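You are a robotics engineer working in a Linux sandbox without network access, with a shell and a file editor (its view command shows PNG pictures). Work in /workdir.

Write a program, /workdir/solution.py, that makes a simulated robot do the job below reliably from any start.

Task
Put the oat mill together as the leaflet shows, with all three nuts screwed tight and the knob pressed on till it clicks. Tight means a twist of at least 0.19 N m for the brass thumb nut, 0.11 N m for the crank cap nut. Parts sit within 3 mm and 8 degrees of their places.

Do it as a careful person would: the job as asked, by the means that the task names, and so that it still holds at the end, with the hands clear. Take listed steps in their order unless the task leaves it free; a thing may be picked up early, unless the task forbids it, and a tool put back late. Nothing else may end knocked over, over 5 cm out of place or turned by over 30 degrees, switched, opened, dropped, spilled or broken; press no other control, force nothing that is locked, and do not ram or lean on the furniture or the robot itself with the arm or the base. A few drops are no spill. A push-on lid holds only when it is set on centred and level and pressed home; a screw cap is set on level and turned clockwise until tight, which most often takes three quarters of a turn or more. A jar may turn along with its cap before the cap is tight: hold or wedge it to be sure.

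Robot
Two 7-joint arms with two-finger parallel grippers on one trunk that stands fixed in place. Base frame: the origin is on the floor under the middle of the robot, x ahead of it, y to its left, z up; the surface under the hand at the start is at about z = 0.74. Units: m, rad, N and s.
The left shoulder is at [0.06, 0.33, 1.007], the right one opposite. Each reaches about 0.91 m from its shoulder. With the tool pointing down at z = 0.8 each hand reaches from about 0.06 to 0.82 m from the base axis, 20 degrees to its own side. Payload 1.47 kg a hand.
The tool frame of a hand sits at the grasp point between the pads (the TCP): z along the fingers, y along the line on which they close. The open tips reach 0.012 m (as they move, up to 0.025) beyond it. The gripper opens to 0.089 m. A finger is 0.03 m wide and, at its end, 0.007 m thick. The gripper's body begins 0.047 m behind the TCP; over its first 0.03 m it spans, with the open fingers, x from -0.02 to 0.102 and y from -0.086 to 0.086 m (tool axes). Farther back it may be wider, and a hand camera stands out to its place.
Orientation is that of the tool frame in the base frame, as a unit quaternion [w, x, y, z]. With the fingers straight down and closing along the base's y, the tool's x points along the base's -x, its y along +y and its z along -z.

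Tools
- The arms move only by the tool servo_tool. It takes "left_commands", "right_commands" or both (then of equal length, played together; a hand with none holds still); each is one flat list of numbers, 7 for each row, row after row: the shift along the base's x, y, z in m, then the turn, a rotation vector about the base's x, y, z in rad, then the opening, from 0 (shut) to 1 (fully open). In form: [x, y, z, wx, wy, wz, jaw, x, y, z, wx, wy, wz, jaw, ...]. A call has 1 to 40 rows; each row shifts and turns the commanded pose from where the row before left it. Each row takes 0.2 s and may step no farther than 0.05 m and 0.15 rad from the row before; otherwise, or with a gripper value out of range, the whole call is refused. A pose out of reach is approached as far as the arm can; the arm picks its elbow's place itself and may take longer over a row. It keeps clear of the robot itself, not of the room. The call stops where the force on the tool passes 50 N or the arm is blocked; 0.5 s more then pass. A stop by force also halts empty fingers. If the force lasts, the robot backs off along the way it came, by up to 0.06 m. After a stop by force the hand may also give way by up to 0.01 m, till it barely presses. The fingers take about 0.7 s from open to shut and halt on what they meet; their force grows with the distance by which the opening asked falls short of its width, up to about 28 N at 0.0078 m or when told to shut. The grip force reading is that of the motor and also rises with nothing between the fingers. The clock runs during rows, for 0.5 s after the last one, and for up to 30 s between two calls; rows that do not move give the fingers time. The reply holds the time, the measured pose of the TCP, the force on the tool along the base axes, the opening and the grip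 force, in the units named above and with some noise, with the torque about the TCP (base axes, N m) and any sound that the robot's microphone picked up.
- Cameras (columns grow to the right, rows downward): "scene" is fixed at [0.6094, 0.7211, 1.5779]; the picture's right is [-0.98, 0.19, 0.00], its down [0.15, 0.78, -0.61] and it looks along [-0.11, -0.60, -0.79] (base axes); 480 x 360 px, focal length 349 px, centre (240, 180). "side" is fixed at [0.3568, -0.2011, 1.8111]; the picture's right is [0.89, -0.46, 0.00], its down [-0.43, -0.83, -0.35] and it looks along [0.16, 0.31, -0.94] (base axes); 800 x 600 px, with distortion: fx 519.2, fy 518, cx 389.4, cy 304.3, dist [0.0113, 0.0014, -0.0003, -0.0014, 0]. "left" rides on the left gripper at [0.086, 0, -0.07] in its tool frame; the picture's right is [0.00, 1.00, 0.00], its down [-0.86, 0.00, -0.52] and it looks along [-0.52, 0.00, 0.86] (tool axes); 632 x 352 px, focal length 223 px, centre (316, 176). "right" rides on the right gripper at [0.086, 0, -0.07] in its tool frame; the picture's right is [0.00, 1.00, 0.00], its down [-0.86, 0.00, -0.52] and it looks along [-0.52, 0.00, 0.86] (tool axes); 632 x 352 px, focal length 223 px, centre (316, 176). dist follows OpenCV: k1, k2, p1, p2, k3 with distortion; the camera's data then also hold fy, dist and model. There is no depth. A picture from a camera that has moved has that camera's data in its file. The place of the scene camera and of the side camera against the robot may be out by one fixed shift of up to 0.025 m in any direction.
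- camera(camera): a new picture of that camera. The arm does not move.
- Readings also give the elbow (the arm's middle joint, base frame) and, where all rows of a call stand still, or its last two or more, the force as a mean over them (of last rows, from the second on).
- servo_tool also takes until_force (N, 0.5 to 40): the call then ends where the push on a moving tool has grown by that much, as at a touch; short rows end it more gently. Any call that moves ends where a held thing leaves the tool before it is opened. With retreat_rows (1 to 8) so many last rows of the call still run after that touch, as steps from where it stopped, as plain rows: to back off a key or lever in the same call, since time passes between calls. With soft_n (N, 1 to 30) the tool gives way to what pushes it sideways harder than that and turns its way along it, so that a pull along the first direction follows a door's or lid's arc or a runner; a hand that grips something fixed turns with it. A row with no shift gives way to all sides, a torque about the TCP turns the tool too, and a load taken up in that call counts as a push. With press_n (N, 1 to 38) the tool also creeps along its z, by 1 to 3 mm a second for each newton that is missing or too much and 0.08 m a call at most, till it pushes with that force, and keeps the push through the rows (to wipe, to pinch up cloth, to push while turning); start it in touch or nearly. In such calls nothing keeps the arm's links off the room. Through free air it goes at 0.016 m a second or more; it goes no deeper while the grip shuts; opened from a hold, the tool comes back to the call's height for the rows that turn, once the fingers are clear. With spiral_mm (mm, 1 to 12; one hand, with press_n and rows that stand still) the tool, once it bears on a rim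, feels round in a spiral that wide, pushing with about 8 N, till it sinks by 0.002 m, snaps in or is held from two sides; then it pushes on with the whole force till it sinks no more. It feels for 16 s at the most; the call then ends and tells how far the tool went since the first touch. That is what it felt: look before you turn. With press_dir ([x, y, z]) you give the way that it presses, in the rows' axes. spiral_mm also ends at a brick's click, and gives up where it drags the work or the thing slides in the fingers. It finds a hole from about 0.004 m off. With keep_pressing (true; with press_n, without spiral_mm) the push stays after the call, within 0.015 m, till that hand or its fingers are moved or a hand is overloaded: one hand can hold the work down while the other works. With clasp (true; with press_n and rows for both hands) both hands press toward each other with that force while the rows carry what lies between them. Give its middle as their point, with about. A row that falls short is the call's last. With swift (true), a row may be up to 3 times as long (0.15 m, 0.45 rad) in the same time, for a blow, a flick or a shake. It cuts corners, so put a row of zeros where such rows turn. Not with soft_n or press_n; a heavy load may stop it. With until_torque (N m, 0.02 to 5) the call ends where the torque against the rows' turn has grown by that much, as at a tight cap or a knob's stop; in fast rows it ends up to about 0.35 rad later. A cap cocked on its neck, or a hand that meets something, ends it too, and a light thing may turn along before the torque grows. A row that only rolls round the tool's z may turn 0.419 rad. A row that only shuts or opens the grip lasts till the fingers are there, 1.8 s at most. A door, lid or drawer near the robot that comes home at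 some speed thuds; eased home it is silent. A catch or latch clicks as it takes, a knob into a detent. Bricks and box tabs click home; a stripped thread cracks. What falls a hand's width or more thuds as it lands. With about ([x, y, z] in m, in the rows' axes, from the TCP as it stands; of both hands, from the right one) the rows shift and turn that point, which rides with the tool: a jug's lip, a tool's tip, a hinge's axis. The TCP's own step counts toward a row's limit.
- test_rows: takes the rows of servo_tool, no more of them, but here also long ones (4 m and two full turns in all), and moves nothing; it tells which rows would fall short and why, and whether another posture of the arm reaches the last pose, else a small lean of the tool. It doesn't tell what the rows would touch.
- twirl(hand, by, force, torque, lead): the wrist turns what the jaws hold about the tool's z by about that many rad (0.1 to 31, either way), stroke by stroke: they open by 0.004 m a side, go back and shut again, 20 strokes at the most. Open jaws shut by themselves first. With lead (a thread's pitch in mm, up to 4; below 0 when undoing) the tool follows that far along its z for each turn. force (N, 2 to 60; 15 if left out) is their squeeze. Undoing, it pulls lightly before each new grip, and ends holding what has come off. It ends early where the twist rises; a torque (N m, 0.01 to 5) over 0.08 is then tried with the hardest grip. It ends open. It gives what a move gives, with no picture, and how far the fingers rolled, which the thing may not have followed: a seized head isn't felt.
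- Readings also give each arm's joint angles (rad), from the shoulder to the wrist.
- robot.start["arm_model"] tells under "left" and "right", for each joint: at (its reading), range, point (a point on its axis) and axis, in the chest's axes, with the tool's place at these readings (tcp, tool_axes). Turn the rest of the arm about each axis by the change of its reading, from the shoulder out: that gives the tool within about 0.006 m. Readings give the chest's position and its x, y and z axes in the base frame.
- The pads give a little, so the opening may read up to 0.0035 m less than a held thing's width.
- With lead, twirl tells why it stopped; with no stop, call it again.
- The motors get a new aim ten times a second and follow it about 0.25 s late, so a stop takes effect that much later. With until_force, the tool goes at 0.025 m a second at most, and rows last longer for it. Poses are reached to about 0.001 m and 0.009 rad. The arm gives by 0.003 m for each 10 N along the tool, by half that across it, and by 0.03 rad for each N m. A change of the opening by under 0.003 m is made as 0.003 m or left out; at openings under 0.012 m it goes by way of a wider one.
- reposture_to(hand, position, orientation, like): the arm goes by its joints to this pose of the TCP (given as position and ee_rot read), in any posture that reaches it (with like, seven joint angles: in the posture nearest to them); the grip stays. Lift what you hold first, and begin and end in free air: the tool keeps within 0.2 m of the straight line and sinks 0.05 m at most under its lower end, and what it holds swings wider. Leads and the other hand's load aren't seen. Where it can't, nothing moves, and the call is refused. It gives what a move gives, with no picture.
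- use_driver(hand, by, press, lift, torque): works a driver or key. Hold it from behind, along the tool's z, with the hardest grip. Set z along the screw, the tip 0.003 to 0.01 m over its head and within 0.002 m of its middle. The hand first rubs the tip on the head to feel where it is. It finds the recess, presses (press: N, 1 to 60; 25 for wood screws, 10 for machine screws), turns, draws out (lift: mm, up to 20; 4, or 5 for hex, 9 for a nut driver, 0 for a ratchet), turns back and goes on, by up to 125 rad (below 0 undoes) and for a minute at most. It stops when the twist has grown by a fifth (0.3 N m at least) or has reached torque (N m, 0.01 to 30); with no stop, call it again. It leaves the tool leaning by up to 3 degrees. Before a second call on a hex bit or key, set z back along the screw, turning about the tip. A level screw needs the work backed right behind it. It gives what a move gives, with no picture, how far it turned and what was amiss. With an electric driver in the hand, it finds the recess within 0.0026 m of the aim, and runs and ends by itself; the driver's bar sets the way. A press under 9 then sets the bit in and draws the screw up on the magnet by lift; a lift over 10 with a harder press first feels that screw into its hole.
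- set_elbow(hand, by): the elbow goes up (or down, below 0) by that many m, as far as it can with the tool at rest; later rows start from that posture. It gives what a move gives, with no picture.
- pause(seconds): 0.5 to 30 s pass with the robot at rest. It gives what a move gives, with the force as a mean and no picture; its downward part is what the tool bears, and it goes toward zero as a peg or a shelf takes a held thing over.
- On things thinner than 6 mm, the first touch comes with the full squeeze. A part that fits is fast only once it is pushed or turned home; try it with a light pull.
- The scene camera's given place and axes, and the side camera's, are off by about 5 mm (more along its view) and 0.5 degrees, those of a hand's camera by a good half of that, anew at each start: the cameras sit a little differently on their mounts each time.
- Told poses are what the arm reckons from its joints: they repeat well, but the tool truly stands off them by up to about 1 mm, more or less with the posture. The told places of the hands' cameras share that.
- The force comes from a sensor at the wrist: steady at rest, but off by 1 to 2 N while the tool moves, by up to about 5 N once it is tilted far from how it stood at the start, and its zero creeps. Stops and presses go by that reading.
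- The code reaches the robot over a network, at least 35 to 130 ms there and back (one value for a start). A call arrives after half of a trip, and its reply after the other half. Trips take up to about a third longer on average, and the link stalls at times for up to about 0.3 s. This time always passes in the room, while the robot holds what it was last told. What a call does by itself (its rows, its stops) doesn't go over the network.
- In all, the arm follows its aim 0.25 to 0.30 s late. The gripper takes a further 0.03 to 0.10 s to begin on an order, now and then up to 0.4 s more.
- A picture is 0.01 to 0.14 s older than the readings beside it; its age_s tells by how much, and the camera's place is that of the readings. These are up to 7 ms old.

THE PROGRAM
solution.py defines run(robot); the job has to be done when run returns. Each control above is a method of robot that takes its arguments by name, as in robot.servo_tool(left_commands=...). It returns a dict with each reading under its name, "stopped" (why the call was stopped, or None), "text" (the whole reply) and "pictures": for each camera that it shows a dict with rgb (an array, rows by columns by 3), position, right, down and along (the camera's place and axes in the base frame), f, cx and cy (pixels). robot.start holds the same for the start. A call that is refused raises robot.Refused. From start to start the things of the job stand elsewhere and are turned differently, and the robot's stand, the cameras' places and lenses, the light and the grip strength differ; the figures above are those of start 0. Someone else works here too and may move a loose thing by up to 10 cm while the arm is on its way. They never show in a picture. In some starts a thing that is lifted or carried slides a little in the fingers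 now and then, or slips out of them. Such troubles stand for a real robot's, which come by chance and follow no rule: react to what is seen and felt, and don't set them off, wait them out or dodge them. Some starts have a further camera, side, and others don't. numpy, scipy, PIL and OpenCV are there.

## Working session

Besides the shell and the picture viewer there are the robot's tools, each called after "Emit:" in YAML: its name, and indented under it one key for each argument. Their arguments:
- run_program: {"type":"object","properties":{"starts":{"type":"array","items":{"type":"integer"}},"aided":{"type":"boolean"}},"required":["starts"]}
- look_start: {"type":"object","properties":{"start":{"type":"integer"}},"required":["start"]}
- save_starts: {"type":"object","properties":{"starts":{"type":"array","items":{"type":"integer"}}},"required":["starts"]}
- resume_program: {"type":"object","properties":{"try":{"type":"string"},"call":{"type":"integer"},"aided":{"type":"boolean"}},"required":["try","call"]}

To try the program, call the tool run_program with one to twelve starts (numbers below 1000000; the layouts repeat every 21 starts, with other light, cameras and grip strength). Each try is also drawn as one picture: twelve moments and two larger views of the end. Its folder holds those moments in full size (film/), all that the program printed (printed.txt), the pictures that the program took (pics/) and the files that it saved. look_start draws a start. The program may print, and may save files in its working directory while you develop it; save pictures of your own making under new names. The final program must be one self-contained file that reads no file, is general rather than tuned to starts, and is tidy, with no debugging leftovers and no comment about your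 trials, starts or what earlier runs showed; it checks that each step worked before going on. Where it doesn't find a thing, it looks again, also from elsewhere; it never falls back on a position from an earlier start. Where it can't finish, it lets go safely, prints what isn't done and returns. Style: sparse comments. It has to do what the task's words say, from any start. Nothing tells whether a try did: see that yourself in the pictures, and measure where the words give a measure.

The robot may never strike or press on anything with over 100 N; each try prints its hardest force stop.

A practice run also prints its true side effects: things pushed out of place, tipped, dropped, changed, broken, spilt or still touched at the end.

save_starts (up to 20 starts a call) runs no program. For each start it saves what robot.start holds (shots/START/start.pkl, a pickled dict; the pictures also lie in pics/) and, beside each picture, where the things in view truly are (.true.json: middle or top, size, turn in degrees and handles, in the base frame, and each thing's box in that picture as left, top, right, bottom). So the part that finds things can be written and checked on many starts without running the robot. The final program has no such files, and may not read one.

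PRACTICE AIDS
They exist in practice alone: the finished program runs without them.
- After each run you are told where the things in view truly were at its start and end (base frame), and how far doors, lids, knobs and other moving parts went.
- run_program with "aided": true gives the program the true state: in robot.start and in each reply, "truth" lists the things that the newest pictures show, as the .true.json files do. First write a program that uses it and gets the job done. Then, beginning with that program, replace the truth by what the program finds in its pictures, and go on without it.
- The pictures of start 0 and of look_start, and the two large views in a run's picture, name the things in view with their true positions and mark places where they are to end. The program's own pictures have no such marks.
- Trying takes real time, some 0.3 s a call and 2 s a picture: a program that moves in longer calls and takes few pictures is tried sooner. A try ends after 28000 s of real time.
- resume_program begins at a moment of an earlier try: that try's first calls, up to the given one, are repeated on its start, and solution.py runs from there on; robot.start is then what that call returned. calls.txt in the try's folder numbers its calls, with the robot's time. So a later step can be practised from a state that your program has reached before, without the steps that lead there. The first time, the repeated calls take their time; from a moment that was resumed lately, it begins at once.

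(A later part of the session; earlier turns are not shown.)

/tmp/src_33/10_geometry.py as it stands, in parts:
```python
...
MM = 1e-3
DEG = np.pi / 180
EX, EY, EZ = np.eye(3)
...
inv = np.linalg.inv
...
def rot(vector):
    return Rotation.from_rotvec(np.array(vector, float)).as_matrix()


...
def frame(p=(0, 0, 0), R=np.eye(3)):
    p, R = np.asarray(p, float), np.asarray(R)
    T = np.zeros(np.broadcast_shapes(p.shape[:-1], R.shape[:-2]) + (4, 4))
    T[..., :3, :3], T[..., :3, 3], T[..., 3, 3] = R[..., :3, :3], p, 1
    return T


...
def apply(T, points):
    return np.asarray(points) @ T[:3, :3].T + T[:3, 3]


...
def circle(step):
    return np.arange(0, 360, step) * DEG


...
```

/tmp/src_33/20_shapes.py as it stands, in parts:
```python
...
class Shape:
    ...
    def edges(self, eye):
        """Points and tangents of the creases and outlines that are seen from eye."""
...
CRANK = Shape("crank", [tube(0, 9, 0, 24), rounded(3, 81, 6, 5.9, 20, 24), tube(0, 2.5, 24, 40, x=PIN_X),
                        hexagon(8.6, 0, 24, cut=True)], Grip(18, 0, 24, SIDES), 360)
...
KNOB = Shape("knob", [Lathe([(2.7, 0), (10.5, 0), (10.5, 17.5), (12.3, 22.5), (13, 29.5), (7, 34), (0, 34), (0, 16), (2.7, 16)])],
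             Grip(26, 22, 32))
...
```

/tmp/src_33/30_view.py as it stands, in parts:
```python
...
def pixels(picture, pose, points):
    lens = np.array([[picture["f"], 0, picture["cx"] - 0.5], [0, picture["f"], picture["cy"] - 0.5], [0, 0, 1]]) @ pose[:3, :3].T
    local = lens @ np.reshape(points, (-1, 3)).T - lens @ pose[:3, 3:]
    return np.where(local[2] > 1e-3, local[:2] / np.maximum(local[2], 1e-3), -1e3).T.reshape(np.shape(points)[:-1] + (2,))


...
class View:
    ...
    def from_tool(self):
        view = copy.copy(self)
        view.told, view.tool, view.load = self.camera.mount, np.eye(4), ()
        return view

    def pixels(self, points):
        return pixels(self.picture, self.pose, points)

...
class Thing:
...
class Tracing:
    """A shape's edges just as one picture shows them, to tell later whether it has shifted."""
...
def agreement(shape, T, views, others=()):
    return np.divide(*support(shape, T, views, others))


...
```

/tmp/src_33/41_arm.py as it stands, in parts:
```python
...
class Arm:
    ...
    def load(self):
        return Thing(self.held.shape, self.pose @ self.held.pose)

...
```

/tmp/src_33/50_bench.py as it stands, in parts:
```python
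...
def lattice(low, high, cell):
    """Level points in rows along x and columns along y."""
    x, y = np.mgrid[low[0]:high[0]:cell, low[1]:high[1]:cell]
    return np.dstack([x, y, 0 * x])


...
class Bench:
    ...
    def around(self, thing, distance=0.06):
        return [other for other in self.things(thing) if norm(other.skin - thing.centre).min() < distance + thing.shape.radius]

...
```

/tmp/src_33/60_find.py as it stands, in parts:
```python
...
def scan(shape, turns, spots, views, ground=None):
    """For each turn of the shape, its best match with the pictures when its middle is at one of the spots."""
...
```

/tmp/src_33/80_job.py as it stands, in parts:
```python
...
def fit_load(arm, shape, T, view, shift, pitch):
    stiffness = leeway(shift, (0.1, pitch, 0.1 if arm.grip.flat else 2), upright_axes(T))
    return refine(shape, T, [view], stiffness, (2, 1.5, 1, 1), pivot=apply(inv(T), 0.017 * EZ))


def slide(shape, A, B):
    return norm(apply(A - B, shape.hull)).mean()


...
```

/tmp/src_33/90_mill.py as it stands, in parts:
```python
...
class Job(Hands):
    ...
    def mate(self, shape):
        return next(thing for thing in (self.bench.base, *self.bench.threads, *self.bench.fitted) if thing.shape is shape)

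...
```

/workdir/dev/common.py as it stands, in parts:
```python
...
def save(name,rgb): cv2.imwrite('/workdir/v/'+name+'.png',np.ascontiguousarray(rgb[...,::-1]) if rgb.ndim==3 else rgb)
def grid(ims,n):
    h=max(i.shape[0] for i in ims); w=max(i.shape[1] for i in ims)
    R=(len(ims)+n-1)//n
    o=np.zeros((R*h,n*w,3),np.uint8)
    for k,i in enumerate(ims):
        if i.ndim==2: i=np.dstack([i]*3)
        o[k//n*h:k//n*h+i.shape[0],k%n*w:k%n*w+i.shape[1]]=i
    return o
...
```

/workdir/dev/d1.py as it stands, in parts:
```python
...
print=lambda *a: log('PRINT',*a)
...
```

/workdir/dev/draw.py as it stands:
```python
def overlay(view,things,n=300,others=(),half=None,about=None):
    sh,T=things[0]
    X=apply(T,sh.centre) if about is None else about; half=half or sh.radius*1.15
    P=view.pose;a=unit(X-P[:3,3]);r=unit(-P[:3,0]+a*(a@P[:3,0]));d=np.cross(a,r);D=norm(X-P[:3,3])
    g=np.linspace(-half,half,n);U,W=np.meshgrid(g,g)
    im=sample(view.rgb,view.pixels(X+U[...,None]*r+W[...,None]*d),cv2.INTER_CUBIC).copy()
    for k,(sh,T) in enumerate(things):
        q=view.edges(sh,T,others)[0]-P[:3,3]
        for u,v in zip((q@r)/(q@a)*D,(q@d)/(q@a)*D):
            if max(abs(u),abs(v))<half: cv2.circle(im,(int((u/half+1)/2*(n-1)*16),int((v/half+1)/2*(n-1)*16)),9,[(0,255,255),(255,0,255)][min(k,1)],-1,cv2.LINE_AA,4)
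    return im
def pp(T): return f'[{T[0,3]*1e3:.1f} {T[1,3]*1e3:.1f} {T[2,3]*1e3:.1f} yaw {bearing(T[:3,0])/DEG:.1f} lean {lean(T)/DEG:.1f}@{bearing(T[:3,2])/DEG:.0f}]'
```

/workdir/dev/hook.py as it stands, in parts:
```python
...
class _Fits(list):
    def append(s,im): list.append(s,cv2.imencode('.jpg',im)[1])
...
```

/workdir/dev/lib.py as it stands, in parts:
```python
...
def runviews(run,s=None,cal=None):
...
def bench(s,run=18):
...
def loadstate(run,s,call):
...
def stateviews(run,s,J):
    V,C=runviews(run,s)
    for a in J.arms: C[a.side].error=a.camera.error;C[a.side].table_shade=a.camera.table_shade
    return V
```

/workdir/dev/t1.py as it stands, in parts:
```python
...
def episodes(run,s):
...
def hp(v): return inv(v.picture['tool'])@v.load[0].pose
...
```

```bash
cd /workdir; for d in runs/03[024]_start*[0-9]; do echo -n "${d#runs/} "; awk '/^STEP 16/{f=1} f&&/locate crank/{printf "%s %s %s ag%s | ", $(NF-12), $(NF-11), $(NF-10), $NF} f&&/^ +sunk knob/{n++; last=$3} f&&/^ +load/{l=$0} END{printf " sunk n=%d last=%s %s\n", n, last, l}' $d/log.txt </dev/null | sed 's/  */ /g' | cut -c1-200; done
```

```text
030_start55 032_start63 -91.9 lean 1.1@-146] ag0.03 | sunk n=4 last=177.9 load [-13.8 -0.2 36.1 yaw -1.0 lean 130.0@-0] v222 ag 0.55/0.65
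032_start64  sunk n=0 last= 
032_start65 yaw -89.8 lean ag0.15 | sunk n=4 last=179.1 load [-10.6 0.0 38.3 yaw 0.5 lean 140.2@0] v218 ag 0.60/0.70
032_start68 -88.5 lean 1.2@-86] ag0.14 | sunk n=4 last=178.0 load [-10.4 0.3 38.4 yaw 0.2 lean 140.0@0] v235 ag 0.57/0.70
032_start70 yaw -92.4 lean ag0.02 | sunk n=4 last=178.5 load [-17.3 0.1 29.4 yaw -0.2 lean 119.7@-0] v282 ag 0.62/0.72
032_start71 yaw -93.6 lean ag0.04 | sunk n=4 last=177.7 load [-11.4 -0.0 37.9 yaw 0.1 lean 140.2@-0] v233 ag 0.67/0.69
032_start72 yaw -94.1 lean ag0.04 | sunk n=4 last=180.3 load [-10.5 -0.1 38.4 yaw -0.3 lean 140.1@-0] v205 ag 0.64/0.72
032_start73 yaw -89.5 lean ag0.02 | sunk n=4 last=180.0 load [-16.0 0.6 30.5 yaw 29.6 lean 109.9@0] v202 ag 0.50/0.66
032_start74  sunk n=0 last= 
032_start75 yaw -84.0 lean ag0.01 | sunk n=4 last=179.4 load [-16.5 -0.0 30.1 yaw -0.4 lean 119.8@-0] v192 ag 0.50/0.71
032_start77  sunk n=0 last= 
032_start82 -91.9 lean 2.3@-82] ag0.00 | sunk n=4 last=177.4 load [-19.4 0.1 27.5 yaw -0.5 lean 109.9@-0] v217 ag 0.48/0.72
034_start66 -91.5 lean 2.4@-95] ag0.39 | sunk n=4 last=177.7 load [-21.3 -0.1 20.3 yaw 138.6 lean 89.7@-0] v437 ag 0.64/0.69
034_start67 yaw -89.4 lean ag0.34 | sunk n=4 last=178.7 load [-21.8 -0.0 28.4 yaw -26.3 lean 110.0@0] v206 ag 0.59/0.68
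034_start69  sunk n=0 last= 
034_start74  sunk n=0 last= 
034_start76 lean 1.4@-89] moved ag0.22 | sunk n=4 last=179.0 load [-15.6 0.0 33.6 yaw 0.2 lean 130.1@0] v205 ag 0.65/0.73
034_start78 yaw -91.0 lean ag0.01 | yaw -101.9 lean ag0.44 | sunk n=8 last=178.5 load [-26.5 -0.1 20.5 yaw 94.0 lean 89.3@0] v253 ag 0.69/0.76
034_start79 yaw -91.0 lean ag0.01 | sunk n=4 last=179.2 load [-16.4 -0.2 30.1 yaw -0.4 lean 120.4@-0] v219 ag 0.34/0.64
034_start80 -104.2 lean 1.1@-73] ag0.21 | sunk n=4 last=182.0 load [-18.6 -0.0 30.2 yaw -0.1 lean 122.8@0] v215 ag 0.55/0.72
034_start81 yaw -93.1 lean ag0.09 | sunk n=4 last=179.7 load [-11.6 0.1 36.8 yaw 48.5 lean 120.9@-0] v230 ag 0.52/0.72
034_start83 yaw -150.5 lean ag0.00 | lean 1.7@-89] moved ag0.24 | sunk n=8 last=179.6 load [-10.1 0.1 37.5 yaw -0.1 lean 140.1@-0] v268 ag 0.65/0.71
034_start85 lean 1.2@-87] moved ag0.06 | sunk n=4 last=178.5 load [-12.8 0.0 35.6 yaw -0.1 lean 130.6@0] v190 ag 0.49/0.69
034_start98 -88.8 lean 2.8@-88] ag0.18 | sunk n=4 last=176.3 load [-19.8 0.1 24.4 yaw 2.2 lean 99.8@0] v226 ag 0.56/0.74awk: fatal: cannot open file `runs/030_start55/log.txt' for reading: No such file or directory
```

```bash
cd /workdir; cat src/30_view.py; cat dev/fits.py
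```

```text
# Pictures

class Camera:
    """A hand camera: where it is said to sit on the tool, and how it truly sits against that."""

    def __init__(self):
        self.mounts = []
        self.error = np.eye(4)
        self.table_shade = np.float32([-0.03, 5.1, -0.17])
        self.dazzled = False

    @property
    def mount(self):
        T = np.mean(self.mounts[:40], axis=0)
        return frame(T[:3, 3], rot(rotvec(T)))


def told_pose(picture):
    R = np.c_[picture["right"], picture["down"], picture["along"]]
    return frame(picture["position"], rot(rotvec(R)))


def pixels(picture, pose, points):
    lens = np.array([[picture["f"], 0, picture["cx"] - 0.5], [0, picture["f"], picture["cy"] - 0.5], [0, 0, 1]]) @ pose[:3, :3].T
    local = lens @ np.reshape(points, (-1, 3)).T - lens @ pose[:3, 3:]
    return np.where(local[2] > 1e-3, local[:2] / np.maximum(local[2], 1e-3), -1e3).T.reshape(np.shape(points)[:-1] + (2,))


def packed(values):
    """The values in hundredths, which take half the room; sample unpacks them."""
    return np.int16(np.round(100 * values))


def sample(image, at, method=cv2.INTER_LINEAR):
    if at.ndim == 2:
        return sample(image, at[None], method)[0] if len(at) else np.zeros((0,) + image.shape[2:])
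    values = cv2.remap(image, np.ascontiguousarray(at, np.float32), None, method)
    return values * np.float32(0.01) if image.dtype == np.int16 else values


class View:
    def __init__(self, picture, camera, width, load=()):
        self.picture, self.camera, self.width, self.load = picture, camera, width, load
        self.rgb = np.ascontiguousarray(picture["rgb"], np.uint8)
        self.told = told_pose(picture)
        self.tool = self.told @ inv(camera.mount)
        self.hand = hand_boxes(width)[:9] + np.array([[-1, 0, -1], [1, 0, 1]]) * MM

    @property
    def pose(self):
        return self.told @ self.camera.error

    @property
    def eye(self):
        return self.pose[:3, 3]

    def smooth(self):
        return packed(cv2.GaussianBlur(np.float32(self.rgb), (0, 0), 0.7))

    def grain(self):
        """Edge direction at each pixel as a doubled angle, near unit length where the edge is clear."""
        gx, gy = (cv2.Scharr(self.smooth, cv2.CV_32F, *d, scale=0.01 / 32) for d in ((1, 0), (0, 1)))
        xx, yy, xy = dot(gx, gx), dot(gy, gy), dot(gx, gy)
        energy = 0.5 * (xx + yy) + 0.5 * cv2.dilate(xx + yy, np.ones((3, 3))) + 20
        return packed(np.dstack([xx - yy, 2 * xy]) / energy[..., None])

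    def soft_grain(self):
        return cv2.GaussianBlur(self.grain, (0, 0), 1.2)

    def free(self):
        """Mask of the pixels that the fingers leave free."""
        height, width = self.rgb.shape[:2]
        shown = self.shows(self.eye + self.rays(np.mgrid[2:width:4, 2:height:4].T.reshape(-1, 2)))
        return cv2.resize(np.uint8(shown).reshape(len(range(2, height, 4)), -1), (width, height))

    def glare(self):
        return cv2.erode(np.uint8(self.rgb.min(2) > 240), np.ones((3, 3)))

    def from_tool(self):
        view = copy.copy(self)
        view.told, view.tool, view.load = self.camera.mount, np.eye(4), ()
        return view

    def pixels(self, points):
        return pixels(self.picture, self.pose, points)

    def rays(self, at):
        centre = self.picture["cx"] - 0.5, self.picture["cy"] - 0.5
        return unit(np.c_[at - centre, np.full(len(at), self.picture["f"])]) @ self.pose[:3, :3].T

    def shows(self, points):
        at = self.pixels(points)
        inside = ((at > 3) & (at < np.array(self.rgb.shape[1::-1]) - 4)).all(1)
        to_tool = inv(self.tool)
        local = apply(to_tool, points)
        near, far = ray_spans(local, unit(apply(to_tool, self.eye) - local), self.hand)
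        return inside & ~(far > np.maximum(near, 0)).any(1)

    def edges(self, shape, T, others=()):
        """The shape's edges in this picture: points, pixels, normals, and pixel shift per point shift."""
        pose = self.pose
        points, tangents = shape.edges(apply(inv(T), pose[:3, 3]))
        points, tangents = apply(T, points), tangents @ T[:3, :3].T
        seen = self.shows(points)
        for other in (*others, *self.load):
            back = inv(other.pose)
            seen &= ~other.shape.hides(apply(back, points), apply(back, pose[:3, 3]))
        across = np.cross(unit(points - pose[:3, 3]), tangents)
        seen &= norm(across) > 0.25
        points, across = points[seen], across[seen]
        normals = across @ pose[:3, :2]
        depth = (points - pose[:3, 3]) @ pose[:3, 2]
        return points, self.pixels(points), unit(normals), across * (self.picture["f"] / depth / norm(normals))[:, None]

    def offsets(self, at, normals, reach):
        """How far along each normal the likeliest edge in the picture lies, and how clear it is."""
        steps = np.arange(-np.ceil(reach) - 1.5, np.ceil(reach) + 1.6, 0.5)
        line = at[:, None] + steps[:, None] * normals[:, None]
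        colours = sample(self.smooth, line, cv2.INTER_CUBIC)
        slope = norm(colours[:, 2:] - colours[:, :-2])
        before, here, after = slope[:, :-2], slope[:, 1:-1], slope[:, 2:]
        clear = dot(sample(self.grain, line[:, 2:-2]), doubled(normals)[:, None]).clip(0) * (here >= before) * (here > after)
        best = np.argmax(clear * here ** 0.3 * np.exp(-(steps[2:-2] / reach) ** 2), axis=1)
        pick = np.arange(len(at)), best
        fine = 0.25 * (after - before)[pick] / np.maximum((2 * here - before - after)[pick], 1e-6)
        return steps[2:-2][best] + fine.clip(-0.25, 0.25), clear[pick] ** 2


def doubled(normals):
    x, y = normals.T
    return np.c_[x * x - y * y, 2 * x * y]


def balanced(normals, weights):
    """Weights for edges such that plain stripes, as of wood or a shadow, bear out nothing."""
    return weights * (1 - doubled(normals) @ np.average(doubled(normals), 0, weights))


class Thing:
    def __init__(self, shape, pose):
        self.shape, self.pose = shape, pose

    @property
    def centre(self):
        return apply(self.pose, self.shape.centre)

    @property
    def skin(self):
        return apply(self.pose, self.shape.skin)


class Tracing:
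    """A shape's edges just as one picture shows them, to tell later whether it has shifted."""

    def __init__(self, shape, T, view):
        points, at, normals, gain = view.edges(shape, T)
        offsets, clear = view.offsets(at, normals, 1.5) if len(at) else np.zeros((2, 0))
        points = points + gain * (offsets / dot(gain, gain))[:, None]
        self.centre = shape.centre
        self.points = apply(inv(T), points[clear > 0.2])
        self.tangents = unit(np.cross(gain, points - view.eye))[clear > 0.2] @ T[:3, :3]
        self.at_best = agreement(self, T, [view])

    def edges(self, eye):
        return self.points, self.tangents


def support(shape, T, views, others=()):
    """How many of the shape's edges the pictures bear out, and of how many; its outline counts for more than its creases."""
    found, count = 0, 20
    for view in views:
        _, at, normals, _ = view.edges(shape, T, others)
        if len(at):
            beyond = normals @ cv2.convexHull(np.ascontiguousarray(at, np.float32))[:, 0].T - dot(normals, at)[:, None]
            weights = balanced(normals, np.where(np.minimum(beyond.max(1), -beyond.min(1)) < 0.7, 3, 1))
            if view.camera.dazzled:
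                weights *= 1 - 0.75 * sample(view.glare, at)
            found += weights @ dot(sample(view.grain, at), doubled(normals))
            count += weights.sum()
    return np.array([found, count])


def agreement(shape, T, views, others=()):
    return np.divide(*support(shape, T, views, others))


def leeway(shift, turn, axes=np.eye(3)):
    """Stiffness of a pose that is known within shift (mm) and turn (degrees) along the given axes."""
    R = np.kron(np.eye(2), axes[:3, :3])
    return R @ np.diag(np.r_[np.ones(3) * shift * MM, np.ones(3) * turn * DEG] ** -2) @ R.T


def refine(shape, T, views, stiffness=leeway(10, 20), reaches=(4, 3, 2, 1.5, 1, 1), others=(), anchor=None, pivot=None):
    """Slides the pose until the shape's edges lie on those of the pictures."""
    anchor = T if anchor is None else anchor
    pivot = shape.centre if pivot is None else pivot
    for reach in reaches:
        centre = apply(T, pivot)
        rows = [np.zeros((0, 8))]
        for view in views:
            points, at, normals, gain = view.edges(shape, T, others)
            if len(points):
                rows.append(np.column_stack([gain, np.cross(points - centre, gain), *view.offsets(at, normals, reach)]))
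        rows = np.concatenate(rows)
        J, offsets, clear = rows[:, :6], rows[:, 6], rows[:, 7]
        strayed = np.r_[centre - apply(anchor, pivot), rotvec(T @ inv(anchor))]
        step, scale = np.zeros(6), reach
        for _ in range(4):
            weighted = J.T * (clear / reach / (1 + ((offsets - J @ step) / scale) ** 2) ** 2)
            step = np.linalg.solve(weighted @ J + stiffness, weighted @ offsets - stiffness @ strayed)
            scale = max(0.7 * scale, 0.6)
        T = shifted(turned(T, step[3:], centre), step[:3])
    return T
import sys
from common import *
d=glob.glob(f'/workdir/runs/{int(sys.argv[1]):03d}_start{sys.argv[2]}')[0]
F=pickle.load(open(d+'/fits.pkl','rb'));ix=eval('np.r_['+sys.argv[3]+']') if len(sys.argv)>3 else range(len(F))
save('a',grid([cv2.imdecode(F[i],1) for i in ix],min(8,len(ix))))
```

```bash
cd /workdir/dev; grep -n "STEP 16" ../runs/034_start78/log.txt ../runs/034_start79/log.txt ../runs/032_start82/log.txt </dev/null| head -12; cat lib.py | head -60; cat d1.py | head -80
```

```text
../runs/034_start78/log.txt:868:STEP 16 knob call 723
../runs/034_start78/log.txt:1017:STEP 16 knob call 837
../runs/034_start78/log.txt:1112:STEP 16 knob call 939
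../runs/034_start78/log.txt:1117:STEP 16 knob call 942
../runs/034_start78/log.txt:1122:STEP 16 knob call 945
../runs/034_start78/log.txt:1127:STEP 16 knob call 948
../runs/034_start79/log.txt:893:STEP 16 knob call 752
../runs/032_start82/log.txt:872:STEP 16 knob call 725
from common import *
import time
exec(compile(''.join(open(f).read() for f in sorted(glob.glob('/workdir/src/*.py'))),'solution','exec'))
exec(open('/workdir/dev/draw.py').read())
NAMES={'flour cup':CUP,'flour sieve':SIEVE,'spacer post':POST,'burr deck':DECK,'mill axle':AXLE,'cone burr':CONE,'ring burr':RING,'mill hopper':HOPPER,'mill bridge':BRIDGE,'mill crank':CRANK,'brass thumb nut':NUT,'crank cap nut':CAP,'knob':KNOB}
def mkviews(V):
    C={h:Camera() for h in('left','right')}
    for v in V: C[v['side']].mounts.append(inv(v['tool'])@told_pose(v))
    out=[]
    for v in V:
        w=View(v,C[v['side']],v['width']);w.tag=v['tag'];w.side=v['side'];out.append(w)
    return out,C
def rundir(run,s=None): return glob.glob(f'/workdir/runs/{run:03d}_start{"*" if s is None else s}')[0]
SHAPES={sh.name:sh for sh in [*NAMES.values(),BASE]}
def runviews(run,s=None,cal=None):
    f=open(rundir(run,s)+'/views.pkl','rb');V=[]
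    while f.peek(1): V.append(pickle.load(f))
    if isinstance(V[0],list): V=V[0]
    for v in V:
        if v['rgb'].ndim<3: v['rgb']=cv2.imdecode(v['rgb'],1)
    W,C=mkviews(V)
    for v,w in zip(V,W):
        if v.get('held'): w.load=[Thing(SHAPES[v['held'][0]],v['tool']@v['held'][1])]
        if 'error' in v: C[v['side']].error=v['error']
    for i,w in enumerate(W): w.n=i
    for h,x in (cal or {}).items(): x=np.array(x);C[h].error=frame(x[:3]*MM,rot(x[3:]*DEG))
    return W,C
def vplane(v,O,U,W,ur,vr,s=6,step=5):
    Pp=v.pose;return plane(dict(v.picture,position=Pp[:3,3],right=Pp[:3,0],down=Pp[:3,1],along=Pp[:3,2]),O,U,W,ur,vr,s,step)
def survey(s,run=18):
    CAL=pickle.load(open(f'/workdir/dev/cal{run}.pkl','rb'));V,C=runviews(run,s,{h:CAL[s,h] for h in('left','right')})
    return V[:15]+V[19:36]+V[40:],CAL[s]
def pmap(f,xs):
    import multiprocessing as mp
    cv2.setNumThreads(1)
    with mp.get_context('fork').Pool(2) as p: return p.map(f,xs,1)
def bench(s,run=18):
    f=f'/workdir/dev/cache_b{run}_{s}.pkl';A={sh.name:sh for sh in globals().values() if isinstance(sh,Shape)}
    class Pk(pickle.Pickler):
        def persistent_id(s,o): return o.name if isinstance(o,Shape) else None
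    class Un(pickle.Unpickler):
        def persistent_load(s,n): return A[n]
    if not os.path.exists(f):
        V,cloud=survey(s,run)
        with open(f,'wb') as o: Pk(o).dump(Bench(V,cloud,spot_base(start(s)['pictures'].values())))
    return Un(open(f,'rb')).load()
def loadstate(run,s,call):
    A={sh.name:sh for sh in [*globals().values(),*THREADS.values()] if isinstance(sh,Shape)};A.update(Thing=Thing,Bench=Bench,Camera=Camera)
    class Un(pickle.Unpickler):
        def persistent_load(s,n): return A[n]
    class Rob: pass
    b,done,arms,model=Un(open(f'{rundir(run,s)}/state{call}.pkl','rb')).load()
    r=Rob();r.start=start(s%21);J=Job(r);J.bench,J.done=b,done;b.__dict__.setdefault("failed_grasps",[])
    for a,x in zip(J.arms,arms):
        a.camera,a.aim,a.jaw,a.held,a.lost=x;a.pose=a.aim;a.width=a.jaw
        if a.held: a.grip=a.held.shape.grip;a.width=a.grip.width
    return J
def stateviews(run,s,J):
    V,C=runviews(run,s)
    for a in J.arms: C[a.side].error=a.camera.error;C[a.side].table_shade=a.camera.table_shade

QUIET|={'match','find_base','find_board','is_gone'}
print=lambda *a: log('PRINT',*a)
T0=time.process_time()
def _plan(r,*a):
    p,th,pose,site=r;log(f'PLAN {th.shape.name} {pp(pose)} cost {p.cost:.1f}',p.arm and p.arm.side,p.arm and f'pitch {180-lean(p.grasp)/DEG:.0f} w {p.grip.width*1e3:.0f}+{p.spread*1e3:.0f}','VIA '+pp(site.pose) if site else '',f'cpu {time.process_time()-T0:.0f}')
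spy(globals(),'plan_fetch',_plan)
def _state(J):
    st=LEAFLET[J.done]
    log('STEP',J.done,st.shape.name,'call',CALLS[0]);save_state(J)
def save_state(J):
    class Pk(pickle.Pickler):
        def persistent_id(s,o): return o.name if isinstance(o,Shape) else o.__name__ if any(o is c for c in(Thing,Bench,Camera)) else None
    with open(f'state{CALLS[0]}.pkl','wb') as o: Pk(o).dump((J.bench,J.done,[(a.camera,a.aim,a.jaw,a.held,a.lost) for a in J.arms],J.robot.start['arm_model']))
spy(Job,'fit_next',before=_state)
def _gone(r,J,th,views):
    others=J.bench.around(th,.15);sh=th.shape
    vs=[v for v in views if norm(v.eye-th.centre)<.45 and len(v.edges(sh,th.pose,others)[0])>.5*len(sh.edges(apply(inv(th.pose),v.eye))[0])]
    if vs:
        T=REF(sh,th.pose,vs,leeway((1,1,.3),.5),(2,1.5,1),others);log('  GONE' if r else '  here',sh.name,sys._getframe(2).f_code.co_name,[v.n for v in vs],'%.2f %.1f'%(clearness(sh,T,vs,others),norm((T-th.pose)[:3,3])*1e3),f'fit{len(FITS)}' if r else '')
        if r: FITS.append(overlay(vs[-1],[(sh,T)],240,others,half=sh.radius*1.5))
spy(Hands,'is_gone',_gone)
def _found(r,S,shapes): log(f'SEARCH v{S.views[0].n}:{S.views[-1].n+1}',S.focus,[s.name for s in shapes] if len(shapes)<6 else '',*[f'{t.shape.name[:4]} {x:.2f}{np.int32(t.centre*1e3)}' for x,t in r[:3]])
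def _acc(S,t):
    if S.focus is not None: log('FOUND',t.shape.name,'%.2f'%S.sightings(t.shape,.5)[0].rating,pp(t.pose))
spy(Search,'accept',before=_acc)
spy(Job,'find_on_mill',lambda r,J,*a: r and log('ON MILL',len(J.bench.fitted)>J.done))
spy(Search,'find',_found)
spy(Job,'sink',lambda r,J,a,s,h,e,*x: log(f'  sunk {a.held.shape.name} {J.height(a.load):.1f} for {h} off {((a.load.pose-s)[:2,3]*1e3).round(1)}'))
def _cl(r,J,a,v):
    QUIET.discard('fit_load');ag=agreement(a.tracing,a.held.pose,[v.from_tool()])
    log(f'  SLID {a.held.shape.name} {r*1e3:.0f}' if r else '  load',pp(a.held.pose),f'v{v.n} ag {ag:.2f}/{a.tracing.at_best:.2f}')
spy(Hands,'check_load',_cl,lambda *a: QUIET.add('fit_load'))
_off=lambda T,g: np.r_[(T-g.seen)[:2,3]*1e3,rotvec(T@inv(g.seen))[2]/DEG].round(1)
spy(Groping,'note_catch',lambda r,g,T: setattr(g,'last',T))
spy(Groping,'next_try',lambda r,g,z: log('  PROBING z%.1f'%(z*1e3-751),_off(g.last,g),'push','[]','next',_off(r,g)))
_run=run
def run(robot):
    try: _run(Spy(robot))
    except Exception: log(traceback.format_exc())
    log('END cpu',time.process_time()-T0,'calls',CALLS[0]);dump()
```

```bash
cd /workdir/dev; cat > k1.py <<'E'
from lib import *
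ims=[]
for run,s,call,vs in[(34,78,723,(216,217,218)),(34,79,752,(217,218,219)),(32,82,725,(215,216,217))]:
    J=loadstate(run,s,call);V=stateviews(run,s,J);c=J.mate(CRANK);oth=J.bench.around(c)
    print(s,pp(c.pose),[t.shape.name for t in oth],[ '%.2f'%agreement(CRANK,c.pose,[V[i]],oth) for i in vs],[len(V[i].edges(CRANK,c.pose,oth)[0]) for i in vs])
    ims+=[overlay(V[i],[(CRANK,c.pose)],400,oth) for i in vs]
save('a',grid(ims,3))
E
python k1.py
```

```text
78 [682.0 92.4 905.8 yaw -89.6 lean 1.2@-95] ['base', 'flour sieve', 'spacer post', 'burr deck', 'axle', 'cone burr', 'ring burr', 'hopper', 'spacer post', 'spacer post', 'bridge', 'thumb nut', 'thumb nut', 'cap nut'] ['0.20', '0.12', '0.09'] [148, 152, 130]
79 [581.8 -9.2 904.6 yaw -91.6 lean 2.0@-107] ['base', 'flour sieve', 'spacer post', 'burr deck', 'axle', 'cone burr', 'ring burr', 'hopper', 'spacer post', 'spacer post', 'bridge', 'thumb nut', 'thumb nut', 'cap nut'] ['0.00', '-0.07', '0.01'] [10, 49, 141]
82 [631.9 41.2 904.8 yaw -90.5 lean 1.5@-93] ['base', 'flour sieve', 'spacer post', 'burr deck', 'axle', 'cone burr', 'ring burr', 'hopper', 'spacer post', 'spacer post', 'bridge', 'thumb nut', 'thumb nut', 'cap nut'] ['0.16', '0.10', '0.06'] [137, 138, 116]
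```

View /workdir/v/a.png

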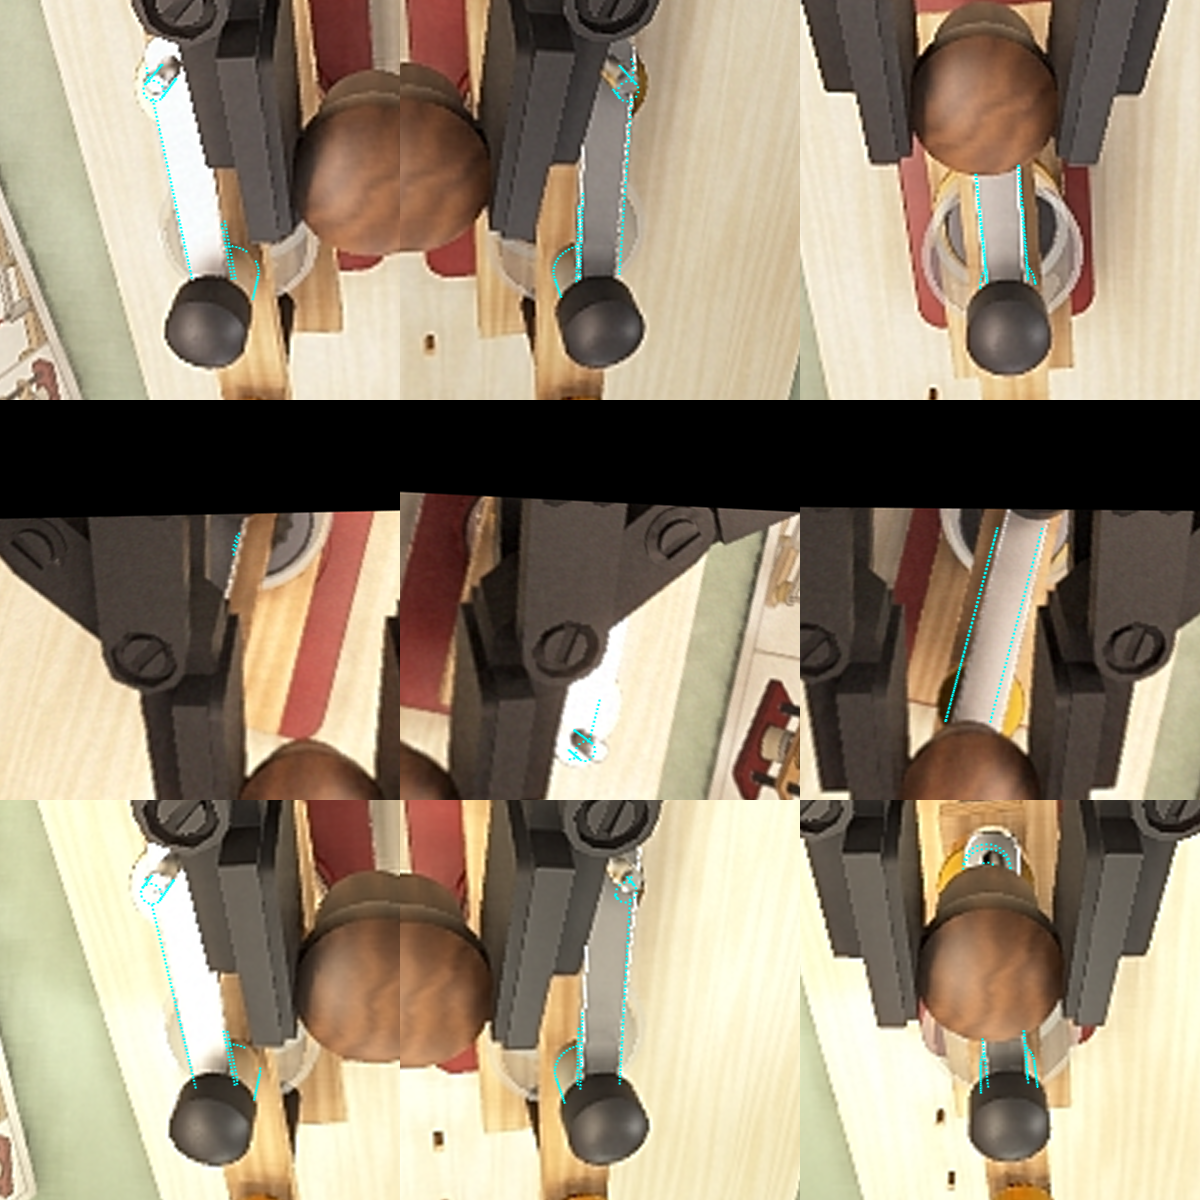

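```bash
cd /workdir/dev; cat > k2.py <<'E'
from lib import *
ims=[]
for run,s,call,v0,n in[(34,78,723,214,6),(34,79,752,215,5),(34,80,0,211,5)]:
    V,C=runviews(run,s)
    T0=inv(V[v0+1].tool)@V[v0+1].load[0].pose;T1=inv(V[v0+n-1].tool)@V[v0+n-1].load[0].pose
    tr=Tracing(KNOB,T0,V[v0].from_tool());print(s,pp(T0),pp(T1),tr.at_best,len(tr.points))
    for i in range(v0,v0+n):
        v=V[i].from_tool();print(i,*['%.2f'%agreement(m,T,[v]) for m in(tr,KNOB) for T in(T0,T1)])
        if s==78:
            for T in(T0,T1):
                im=v.rgb.copy();at=v.pixels(apply(T,tr.points));c=np.int32(v.pixels(apply(T0,KNOB.centre)))
                im=cv2.resize(im[c[1]-55:c[1]+45,c[0]-50:c[0]+50],(400,400),interpolation=cv2.INTER_CUBIC)
                for p in at: cv2.circle(im,tuple(np.int32((p-c+[50,55]+.5)*4)),1,(0,255,255),-1)
                ims.append(im)
save('a',grid([ims[k] for k in(0,4,6,8,1,5,7,9)],4))
E
python k2.py
```

```text
78 [-17.9 0.3 27.7 yaw -0.0 lean 110.6@-0] [-19.0 -0.5 35.0 yaw -1.3 lean 125.5@0] 0.5222061070205308 54
214 0.52 0.13 0.12 0.21
215 0.46 0.11 0.10 0.28
216 0.14 0.27 0.15 0.18
217 0.17 0.20 0.12 0.20
218 0.10 0.18 0.11 0.22
219 0.08 0.20 0.13 0.21
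79 [-16.3 0.1 30.2 yaw -1.0 lean 120.3@-0] [-16.9 0.0 29.8 yaw -0.4 lean 120.4@-0] 0.5067851064646361 42
215 0.51 0.24 0.13 0.12
216 0.31 0.24 0.17 0.12
217 0.26 0.25 0.24 0.24
218 0.26 0.24 0.24 0.20
219 0.22 0.15 0.21 0.19
80 [-16.5 0.1 29.4 yaw -0.2 lean 120.2@0] [-18.7 -0.3 30.5 yaw -0.0 lean 122.9@0] 0.5107361106782909 42
211 0.51 0.23 0.19 0.18
212 0.44 0.16 0.14 0.11
213 0.19 0.33 0.22 0.16
214 0.22 0.35 0.22 0.13
215 0.15 0.25 0.14 0.05
```

View /workdir/v/a.png

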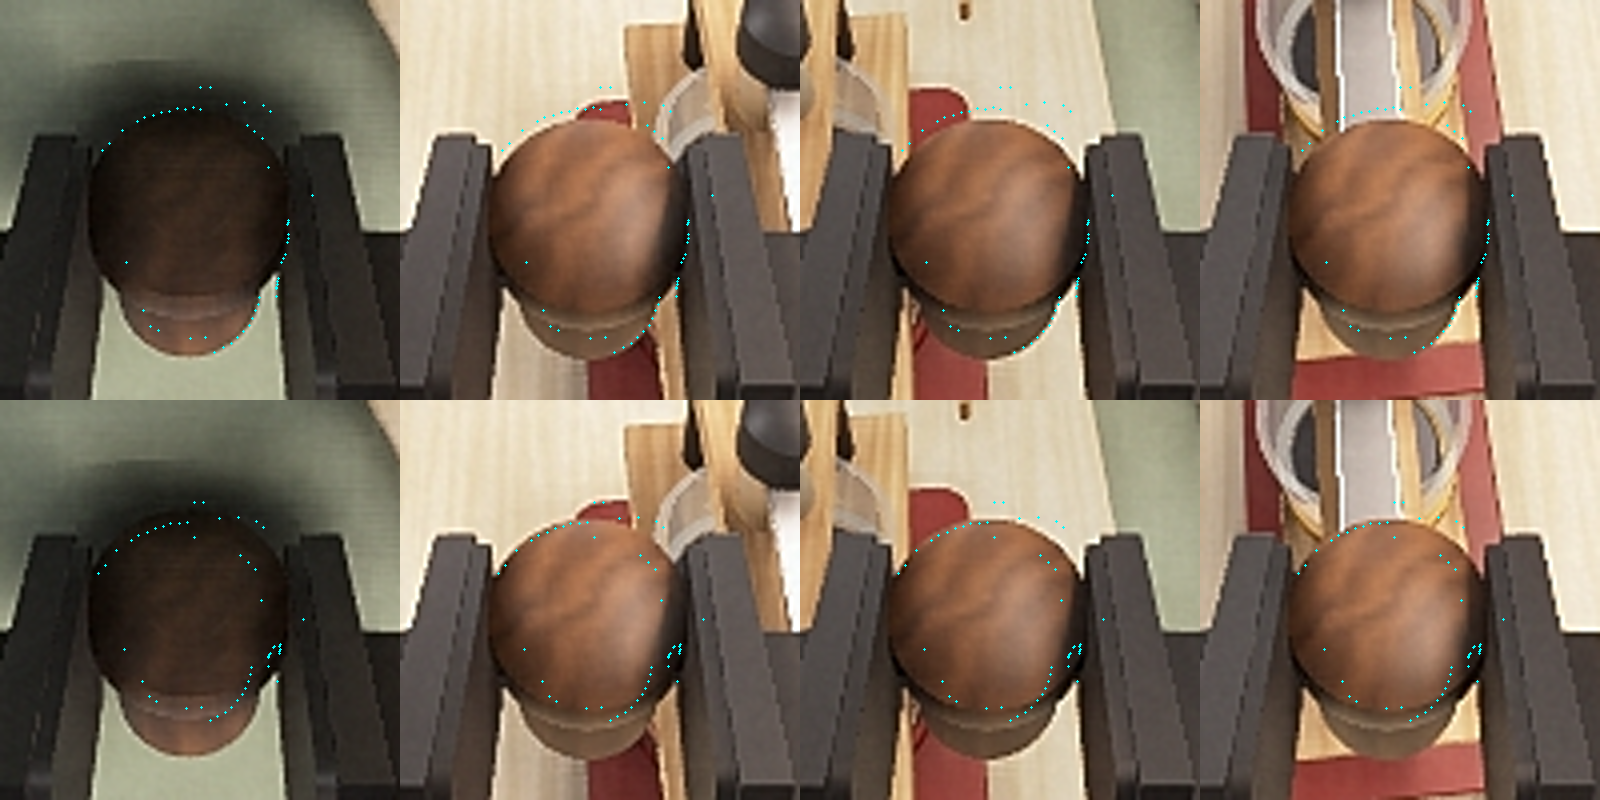

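```bash
cd /workdir/dev; cat t1.py; echo ------; cat t2.py; grep -n "held\|error" hook.py </dev/null
```

```text
from lib import *
import sys
def episodes(run,s):
    st=sorted(int(os.path.basename(f)[5:-4]) for f in glob.glob(rundir(run,s)+'/state*.pkl'))
    J=loadstate(run,s,st[-1]);V=stateviews(run,s,J);ep=[]
    for v in V:
        if v.load: ep.append(v)
        elif ep:
            if len(ep)>1: yield ep
            ep=[]
    if len(ep)>1: yield ep
def hp(v): return inv(v.picture['tool'])@v.load[0].pose
def one(a):
    run,s=a;out=[]
    for ep in episodes(run,s):
        sh=ep[0].load[0].shape;v0=ep[0].from_tool();T=hp(ep[1]);tr=Tracing(sh,T,v0);line_=[];flag=False
        for v in ep[1:]:
            w=v.from_tool();piv=apply(inv(T),0.017*EZ)
            T=refine(tr,T,[w],leeway((.3,.05,.1),(.1,.2,.5),upright_axes(T)),(2,1.5,1,1),pivot=piv)
            a0=agreement(tr,T,[w])
            spots=apply(T,sh.centre)+lattice((-.016,-.016),(.016,.022),.8*MM).reshape(-1,3)[:,[0,2,1]]
            turns=rot(np.arange(-8,9)[:,None]*min(1.2*MM/sh.radius,3*DEG)*EY)@T[:3,:3]
            g=sorted(scan(tr,turns,spots,[w]),key=by_rating)[-4:]
            f=[refine(tr,G,[w],leeway((2,.05,2),(.1,3,.5),upright_axes(T)),(2,1.5,1,1),pivot=piv) for _,G in g]
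            B=max(f,key=lambda G:agreement(tr,G,[w]));a1=agreement(tr,B,[w])
            if a1>a0+.06:
                flag=True;d=(apply(B,piv)-apply(T,piv))*1e3;dn=unit(-v.picture['tool'][2,:3]*[1,0,1])
                line_.append(f'v{v.n} {a0:.2f}>{a1:.2f} x{d[0]:.1f} z{d[2]:.1f} p{rotvec(B@inv(T))[1]/DEG:.1f} (dn{dn[0]:.1f})');T=B
            else: line_.append(f'{a0:.2f}');flag|=a0<.3
            for k in('smooth','grain','soft_grain'): v.__dict__.pop(k,None)
        if flag: out.append(f'{run}/{s} {sh.name}: '+' | '.join(line_))
    return out
if __name__=='__main__':
    for o in pmap(one,[(29,s) for s in(45,46,47,48,49,50,55,57,58,59,60,62)]+[(28,38)]):
        for l in o: print(l)
------
from t1 import *
class A: pass
ims=[]
for run,s,ks in ((32,63,(92,94)),(32,65,(192,194)),(32,70,(112,131,132)),(32,71,(103,))):
  for ep in episodes(run,s):
    for v in ep:
      if v.n in ks:
        sh=v.load[0].shape;a=A();a.grip=sh.grip;T=hp(v);a.held=Thing(sh,T);w=v.from_tool()
        B=seek_load(a,sh,T,w,0,0.2,range(-20,40,10) if sh is CONE else [0])
        print(s,sh.name,v.n,pp(T),round(agreement(sh,T,[w]),2),pp(B),round(agreement(sh,B,[w]),2),'first',round(agreement(sh,hp(ep[1]),[ep[1].from_tool()]),2),LOOKS[sh].edges)
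        ims+=[overlay(w,[(sh,T)],250),overlay(w,[(sh,B)],250,about=apply(T,sh.centre))]
save('a',grid(ims,6))
33:    v.n=len(VIEWS);v.call=CALLS[0];VIEWS.append(0);_put(dict(v.picture,rgb=cv2.imencode('.png',v.rgb)[1],side=a.side,tag='',width=a.width,tool=a.pose,call=CALLS[0],held=a.held and (a.held.shape.name,a.held.pose)))
```

```bash
cd /workdir/dev; cat > k3.py <<'E'
from t1 import *
class A: pass
for run,s,ks in ((34,78,(216,217,218)),(34,80,(214,))):
  for ep in episodes(run,s):
    for v in ep:
      if v.n in ks:
        sh=v.load[0].shape;a=A();a.grip=sh.grip;T=hp(ep[1]);a.held=Thing(sh,T);w=v.from_tool();tr=Tracing(sh,T,ep[0].from_tool())
        b=fit_load(a,tr,T,w,(0.3,0.05,0.1),0.2);print(s,v.n,pp(b),'%.2f/%.2f'%(agreement(tr,b,[w]),tr.at_best))
        shifts = lattice(*np.array([(-0.02, -0.016), (0.02, 0.028)]), 0.8 * MM).reshape(-1, 3)[:, [0, 2, 1]]
        turns=[frame(R=rot(p*EY))@b for p in np.arange(-8,9)*3*DEG]
        for k,(r,G) in enumerate(scan(tr,turns,apply(b,sh.centre)+shifts,[w])):
            if k%2 and abs(k-8)>3: continue
            F=fit_load(a,tr,G,w,(2,.05,2),3);print('  ',(k-8)*3,'%.2f'%r,pp(F),'%.2f shape %.2f'%(agreement(tr,F,[w]),agreement(sh,F,[w])),'%.1f'%(slide(sh,F,b)*1e3))
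E
python k3.py
```

```text
78 216 [-18.7 0.0 27.6 yaw -1.3 lean 110.6@0] 0.34/0.68
   -24 0.26 [-34.2 -0.2 37.3 yaw -162.9 lean 86.8@0] 0.47 shape 0.42 23.7
   -18 0.26 [-40.3 -0.3 42.5 yaw -24.9 lean 92.3@0] 0.41 shape 0.34 29.8
   -12 0.27 [-40.6 0.2 49.5 yaw 0.0 lean 98.0@0] 0.36 shape 0.36 33.7
   -9 0.30 [-40.0 0.2 49.5 yaw 0.1 lean 101.0@0] 0.38 shape 0.36 32.5
   -6 0.32 [-39.6 -0.1 51.4 yaw -2.5 lean 105.5@0] 0.46 shape 0.42 32.8
   -3 0.35 [-39.4 -0.1 51.6 yaw -2.6 lean 107.6@0] 0.45 shape 0.40 32.3
   0 0.34 [-38.4 -0.4 51.0 yaw -5.1 lean 109.8@-0] 0.46 shape 0.39 30.7
   3 0.34 [-36.2 -0.4 49.4 yaw -5.5 lean 111.8@-0] 0.46 shape 0.38 27.8
   6 0.33 [-33.7 -0.1 47.6 yaw -2.0 lean 114.6@0] 0.43 shape 0.36 24.4
   9 0.31 [-29.1 -0.1 43.7 yaw -2.1 lean 118.1@0] 0.40 shape 0.34 18.0
   12 0.31 [-23.5 -0.0 39.0 yaw -1.6 lean 122.3@0] 0.42 shape 0.30 10.5
   18 0.32 [-17.9 0.0 35.8 yaw -0.6 lean 127.8@-0] 0.44 shape 0.35 5.4
   24 0.30 [-16.7 0.0 38.9 yaw -0.4 lean 133.8@0] 0.40 shape 0.34 7.3
78 217 [-18.6 0.0 27.7 yaw -0.8 lean 110.6@0] 0.31/0.68
   -24 0.26 [-33.9 -0.3 37.1 yaw -161.4 lean 86.8@0] 0.46 shape 0.44 23.3
   -18 0.27 [-32.4 -0.2 36.7 yaw -16.4 lean 92.9@0] 0.49 shape 0.43 20.2
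   -12 0.27 [-30.7 -0.2 35.8 yaw -7.9 lean 97.5@-0] 0.53 shape 0.43 17.1
   -9 0.28 [-39.3 0.1 48.8 yaw 0.2 lean 101.6@0] 0.42 shape 0.36 31.4
   -6 0.30 [-38.9 0.3 49.0 yaw 1.4 lean 103.9@0] 0.43 shape 0.36 30.8
   -3 0.32 [-38.6 0.3 50.8 yaw 1.9 lean 108.0@-0] 0.47 shape 0.39 31.1
   0 0.33 [-37.6 0.3 50.6 yaw 1.8 lean 110.5@-0] 0.46 shape 0.39 29.8
   3 0.33 [-35.4 0.3 48.9 yaw 1.9 lean 113.0@0] 0.46 shape 0.37 26.7
   6 0.32 [-33.6 0.2 47.8 yaw 1.0 lean 115.1@0] 0.44 shape 0.36 24.3
   9 0.29 [-23.6 -0.0 37.2 yaw -1.2 lean 119.3@0] 0.41 shape 0.26 9.4
   12 0.33 [-22.2 0.0 37.9 yaw -0.8 lean 122.8@0] 0.45 shape 0.35 8.8
   18 0.34 [-16.4 0.0 33.4 yaw -0.5 lean 127.5@0] 0.47 shape 0.33 4.7
   24 0.29 [-16.8 0.0 39.1 yaw 0.0 lean 134.0@0] 0.41 shape 0.33 7.4
78 218 [-18.6 0.0 27.6 yaw -1.4 lean 110.6@0] 0.28/0.68
   -24 0.25 [-34.1 -0.3 37.4 yaw -160.0 lean 86.5@0] 0.44 shape 0.41 23.8
   -18 0.26 [-32.6 -0.2 36.7 yaw -25.9 lean 92.2@0] 0.46 shape 0.36 20.5
   -12 0.28 [-30.8 -0.2 35.7 yaw -10.9 lean 97.0@-0] 0.50 shape 0.37 17.2
   -9 0.29 [-39.5 0.0 49.1 yaw -2.3 lean 101.4@0] 0.42 shape 0.35 31.8
   -6 0.32 [-39.4 -0.2 51.2 yaw -3.3 lean 105.7@0] 0.49 shape 0.40 32.4
   -3 0.35 [-39.0 -0.2 51.2 yaw -3.2 lean 107.6@0] 0.50 shape 0.40 31.7
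   0 0.36 [-37.9 -0.4 50.5 yaw -5.2 lean 109.6@0] 0.50 shape 0.40 30.1
   3 0.36 [-36.8 -0.4 49.8 yaw -4.9 lean 111.3@-0] 0.49 shape 0.39 28.5
   6 0.35 [-35.4 -0.2 51.4 yaw -2.6 lean 116.8@0] 0.43 shape 0.37 28.0
   9 0.33 [-34.1 -0.0 50.6 yaw -1.3 lean 118.4@0] 0.43 shape 0.36 26.3
   12 0.35 [-22.4 0.0 37.9 yaw -0.6 lean 122.5@0] 0.48 shape 0.35 9.0
   18 0.36 [-16.7 0.0 33.3 yaw -0.5 lean 127.1@0] 0.49 shape 0.32 4.6
   24 0.34 [-17.7 0.0 39.8 yaw -0.4 lean 133.7@0] 0.44 shape 0.32 8.0
80 214 [-16.9 -0.0 29.0 yaw -0.3 lean 120.1@-0] 0.34/0.72
   -24 0.29 [-40.0 0.6 46.2 yaw 9.3 lean 97.5@-0] 0.56 shape 0.48 32.7
   -18 0.32 [-38.8 0.5 45.8 yaw 6.3 lean 101.3@0] 0.56 shape 0.48 30.6
   -12 0.30 [-34.1 0.2 42.5 yaw 2.9 lean 108.1@-0] 0.54 shape 0.48 23.5
   -9 0.31 [-32.3 0.1 41.2 yaw 1.9 lean 110.4@-0] 0.54 shape 0.47 20.9
   -6 0.30 [-29.1 0.1 38.7 yaw 1.1 lean 113.6@-0] 0.50 shape 0.44 16.2
   -3 0.29 [-25.0 0.0 35.5 yaw 0.2 lean 117.4@-0] 0.49 shape 0.45 10.6
   0 0.33 [-19.0 -0.0 30.5 yaw -0.2 lean 122.3@-0] 0.65 shape 0.55 2.7
   3 0.39 [-18.6 -0.0 30.2 yaw -0.1 lean 122.8@0] 0.66 shape 0.56 2.3
   6 0.38 [-17.1 -0.0 29.0 yaw -0.2 lean 124.2@-0] 0.63 shape 0.57 1.7
   9 0.33 [-16.6 -0.0 31.0 yaw -0.1 lean 127.7@0] 0.57 shape 0.56 2.5
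   12 0.34 [-15.9 -0.0 33.6 yaw -0.2 lean 132.5@-0] 0.57 shape 0.58 3.8
   18 0.37 [-14.2 -0.0 35.6 yaw -0.0 lean 137.7@-0] 0.59 shape 0.58 5.0
   24 0.36 [-11.3 -0.0 37.4 yaw 0.2 lean 144.4@-0] 0.58 shape 0.57 6.6
```

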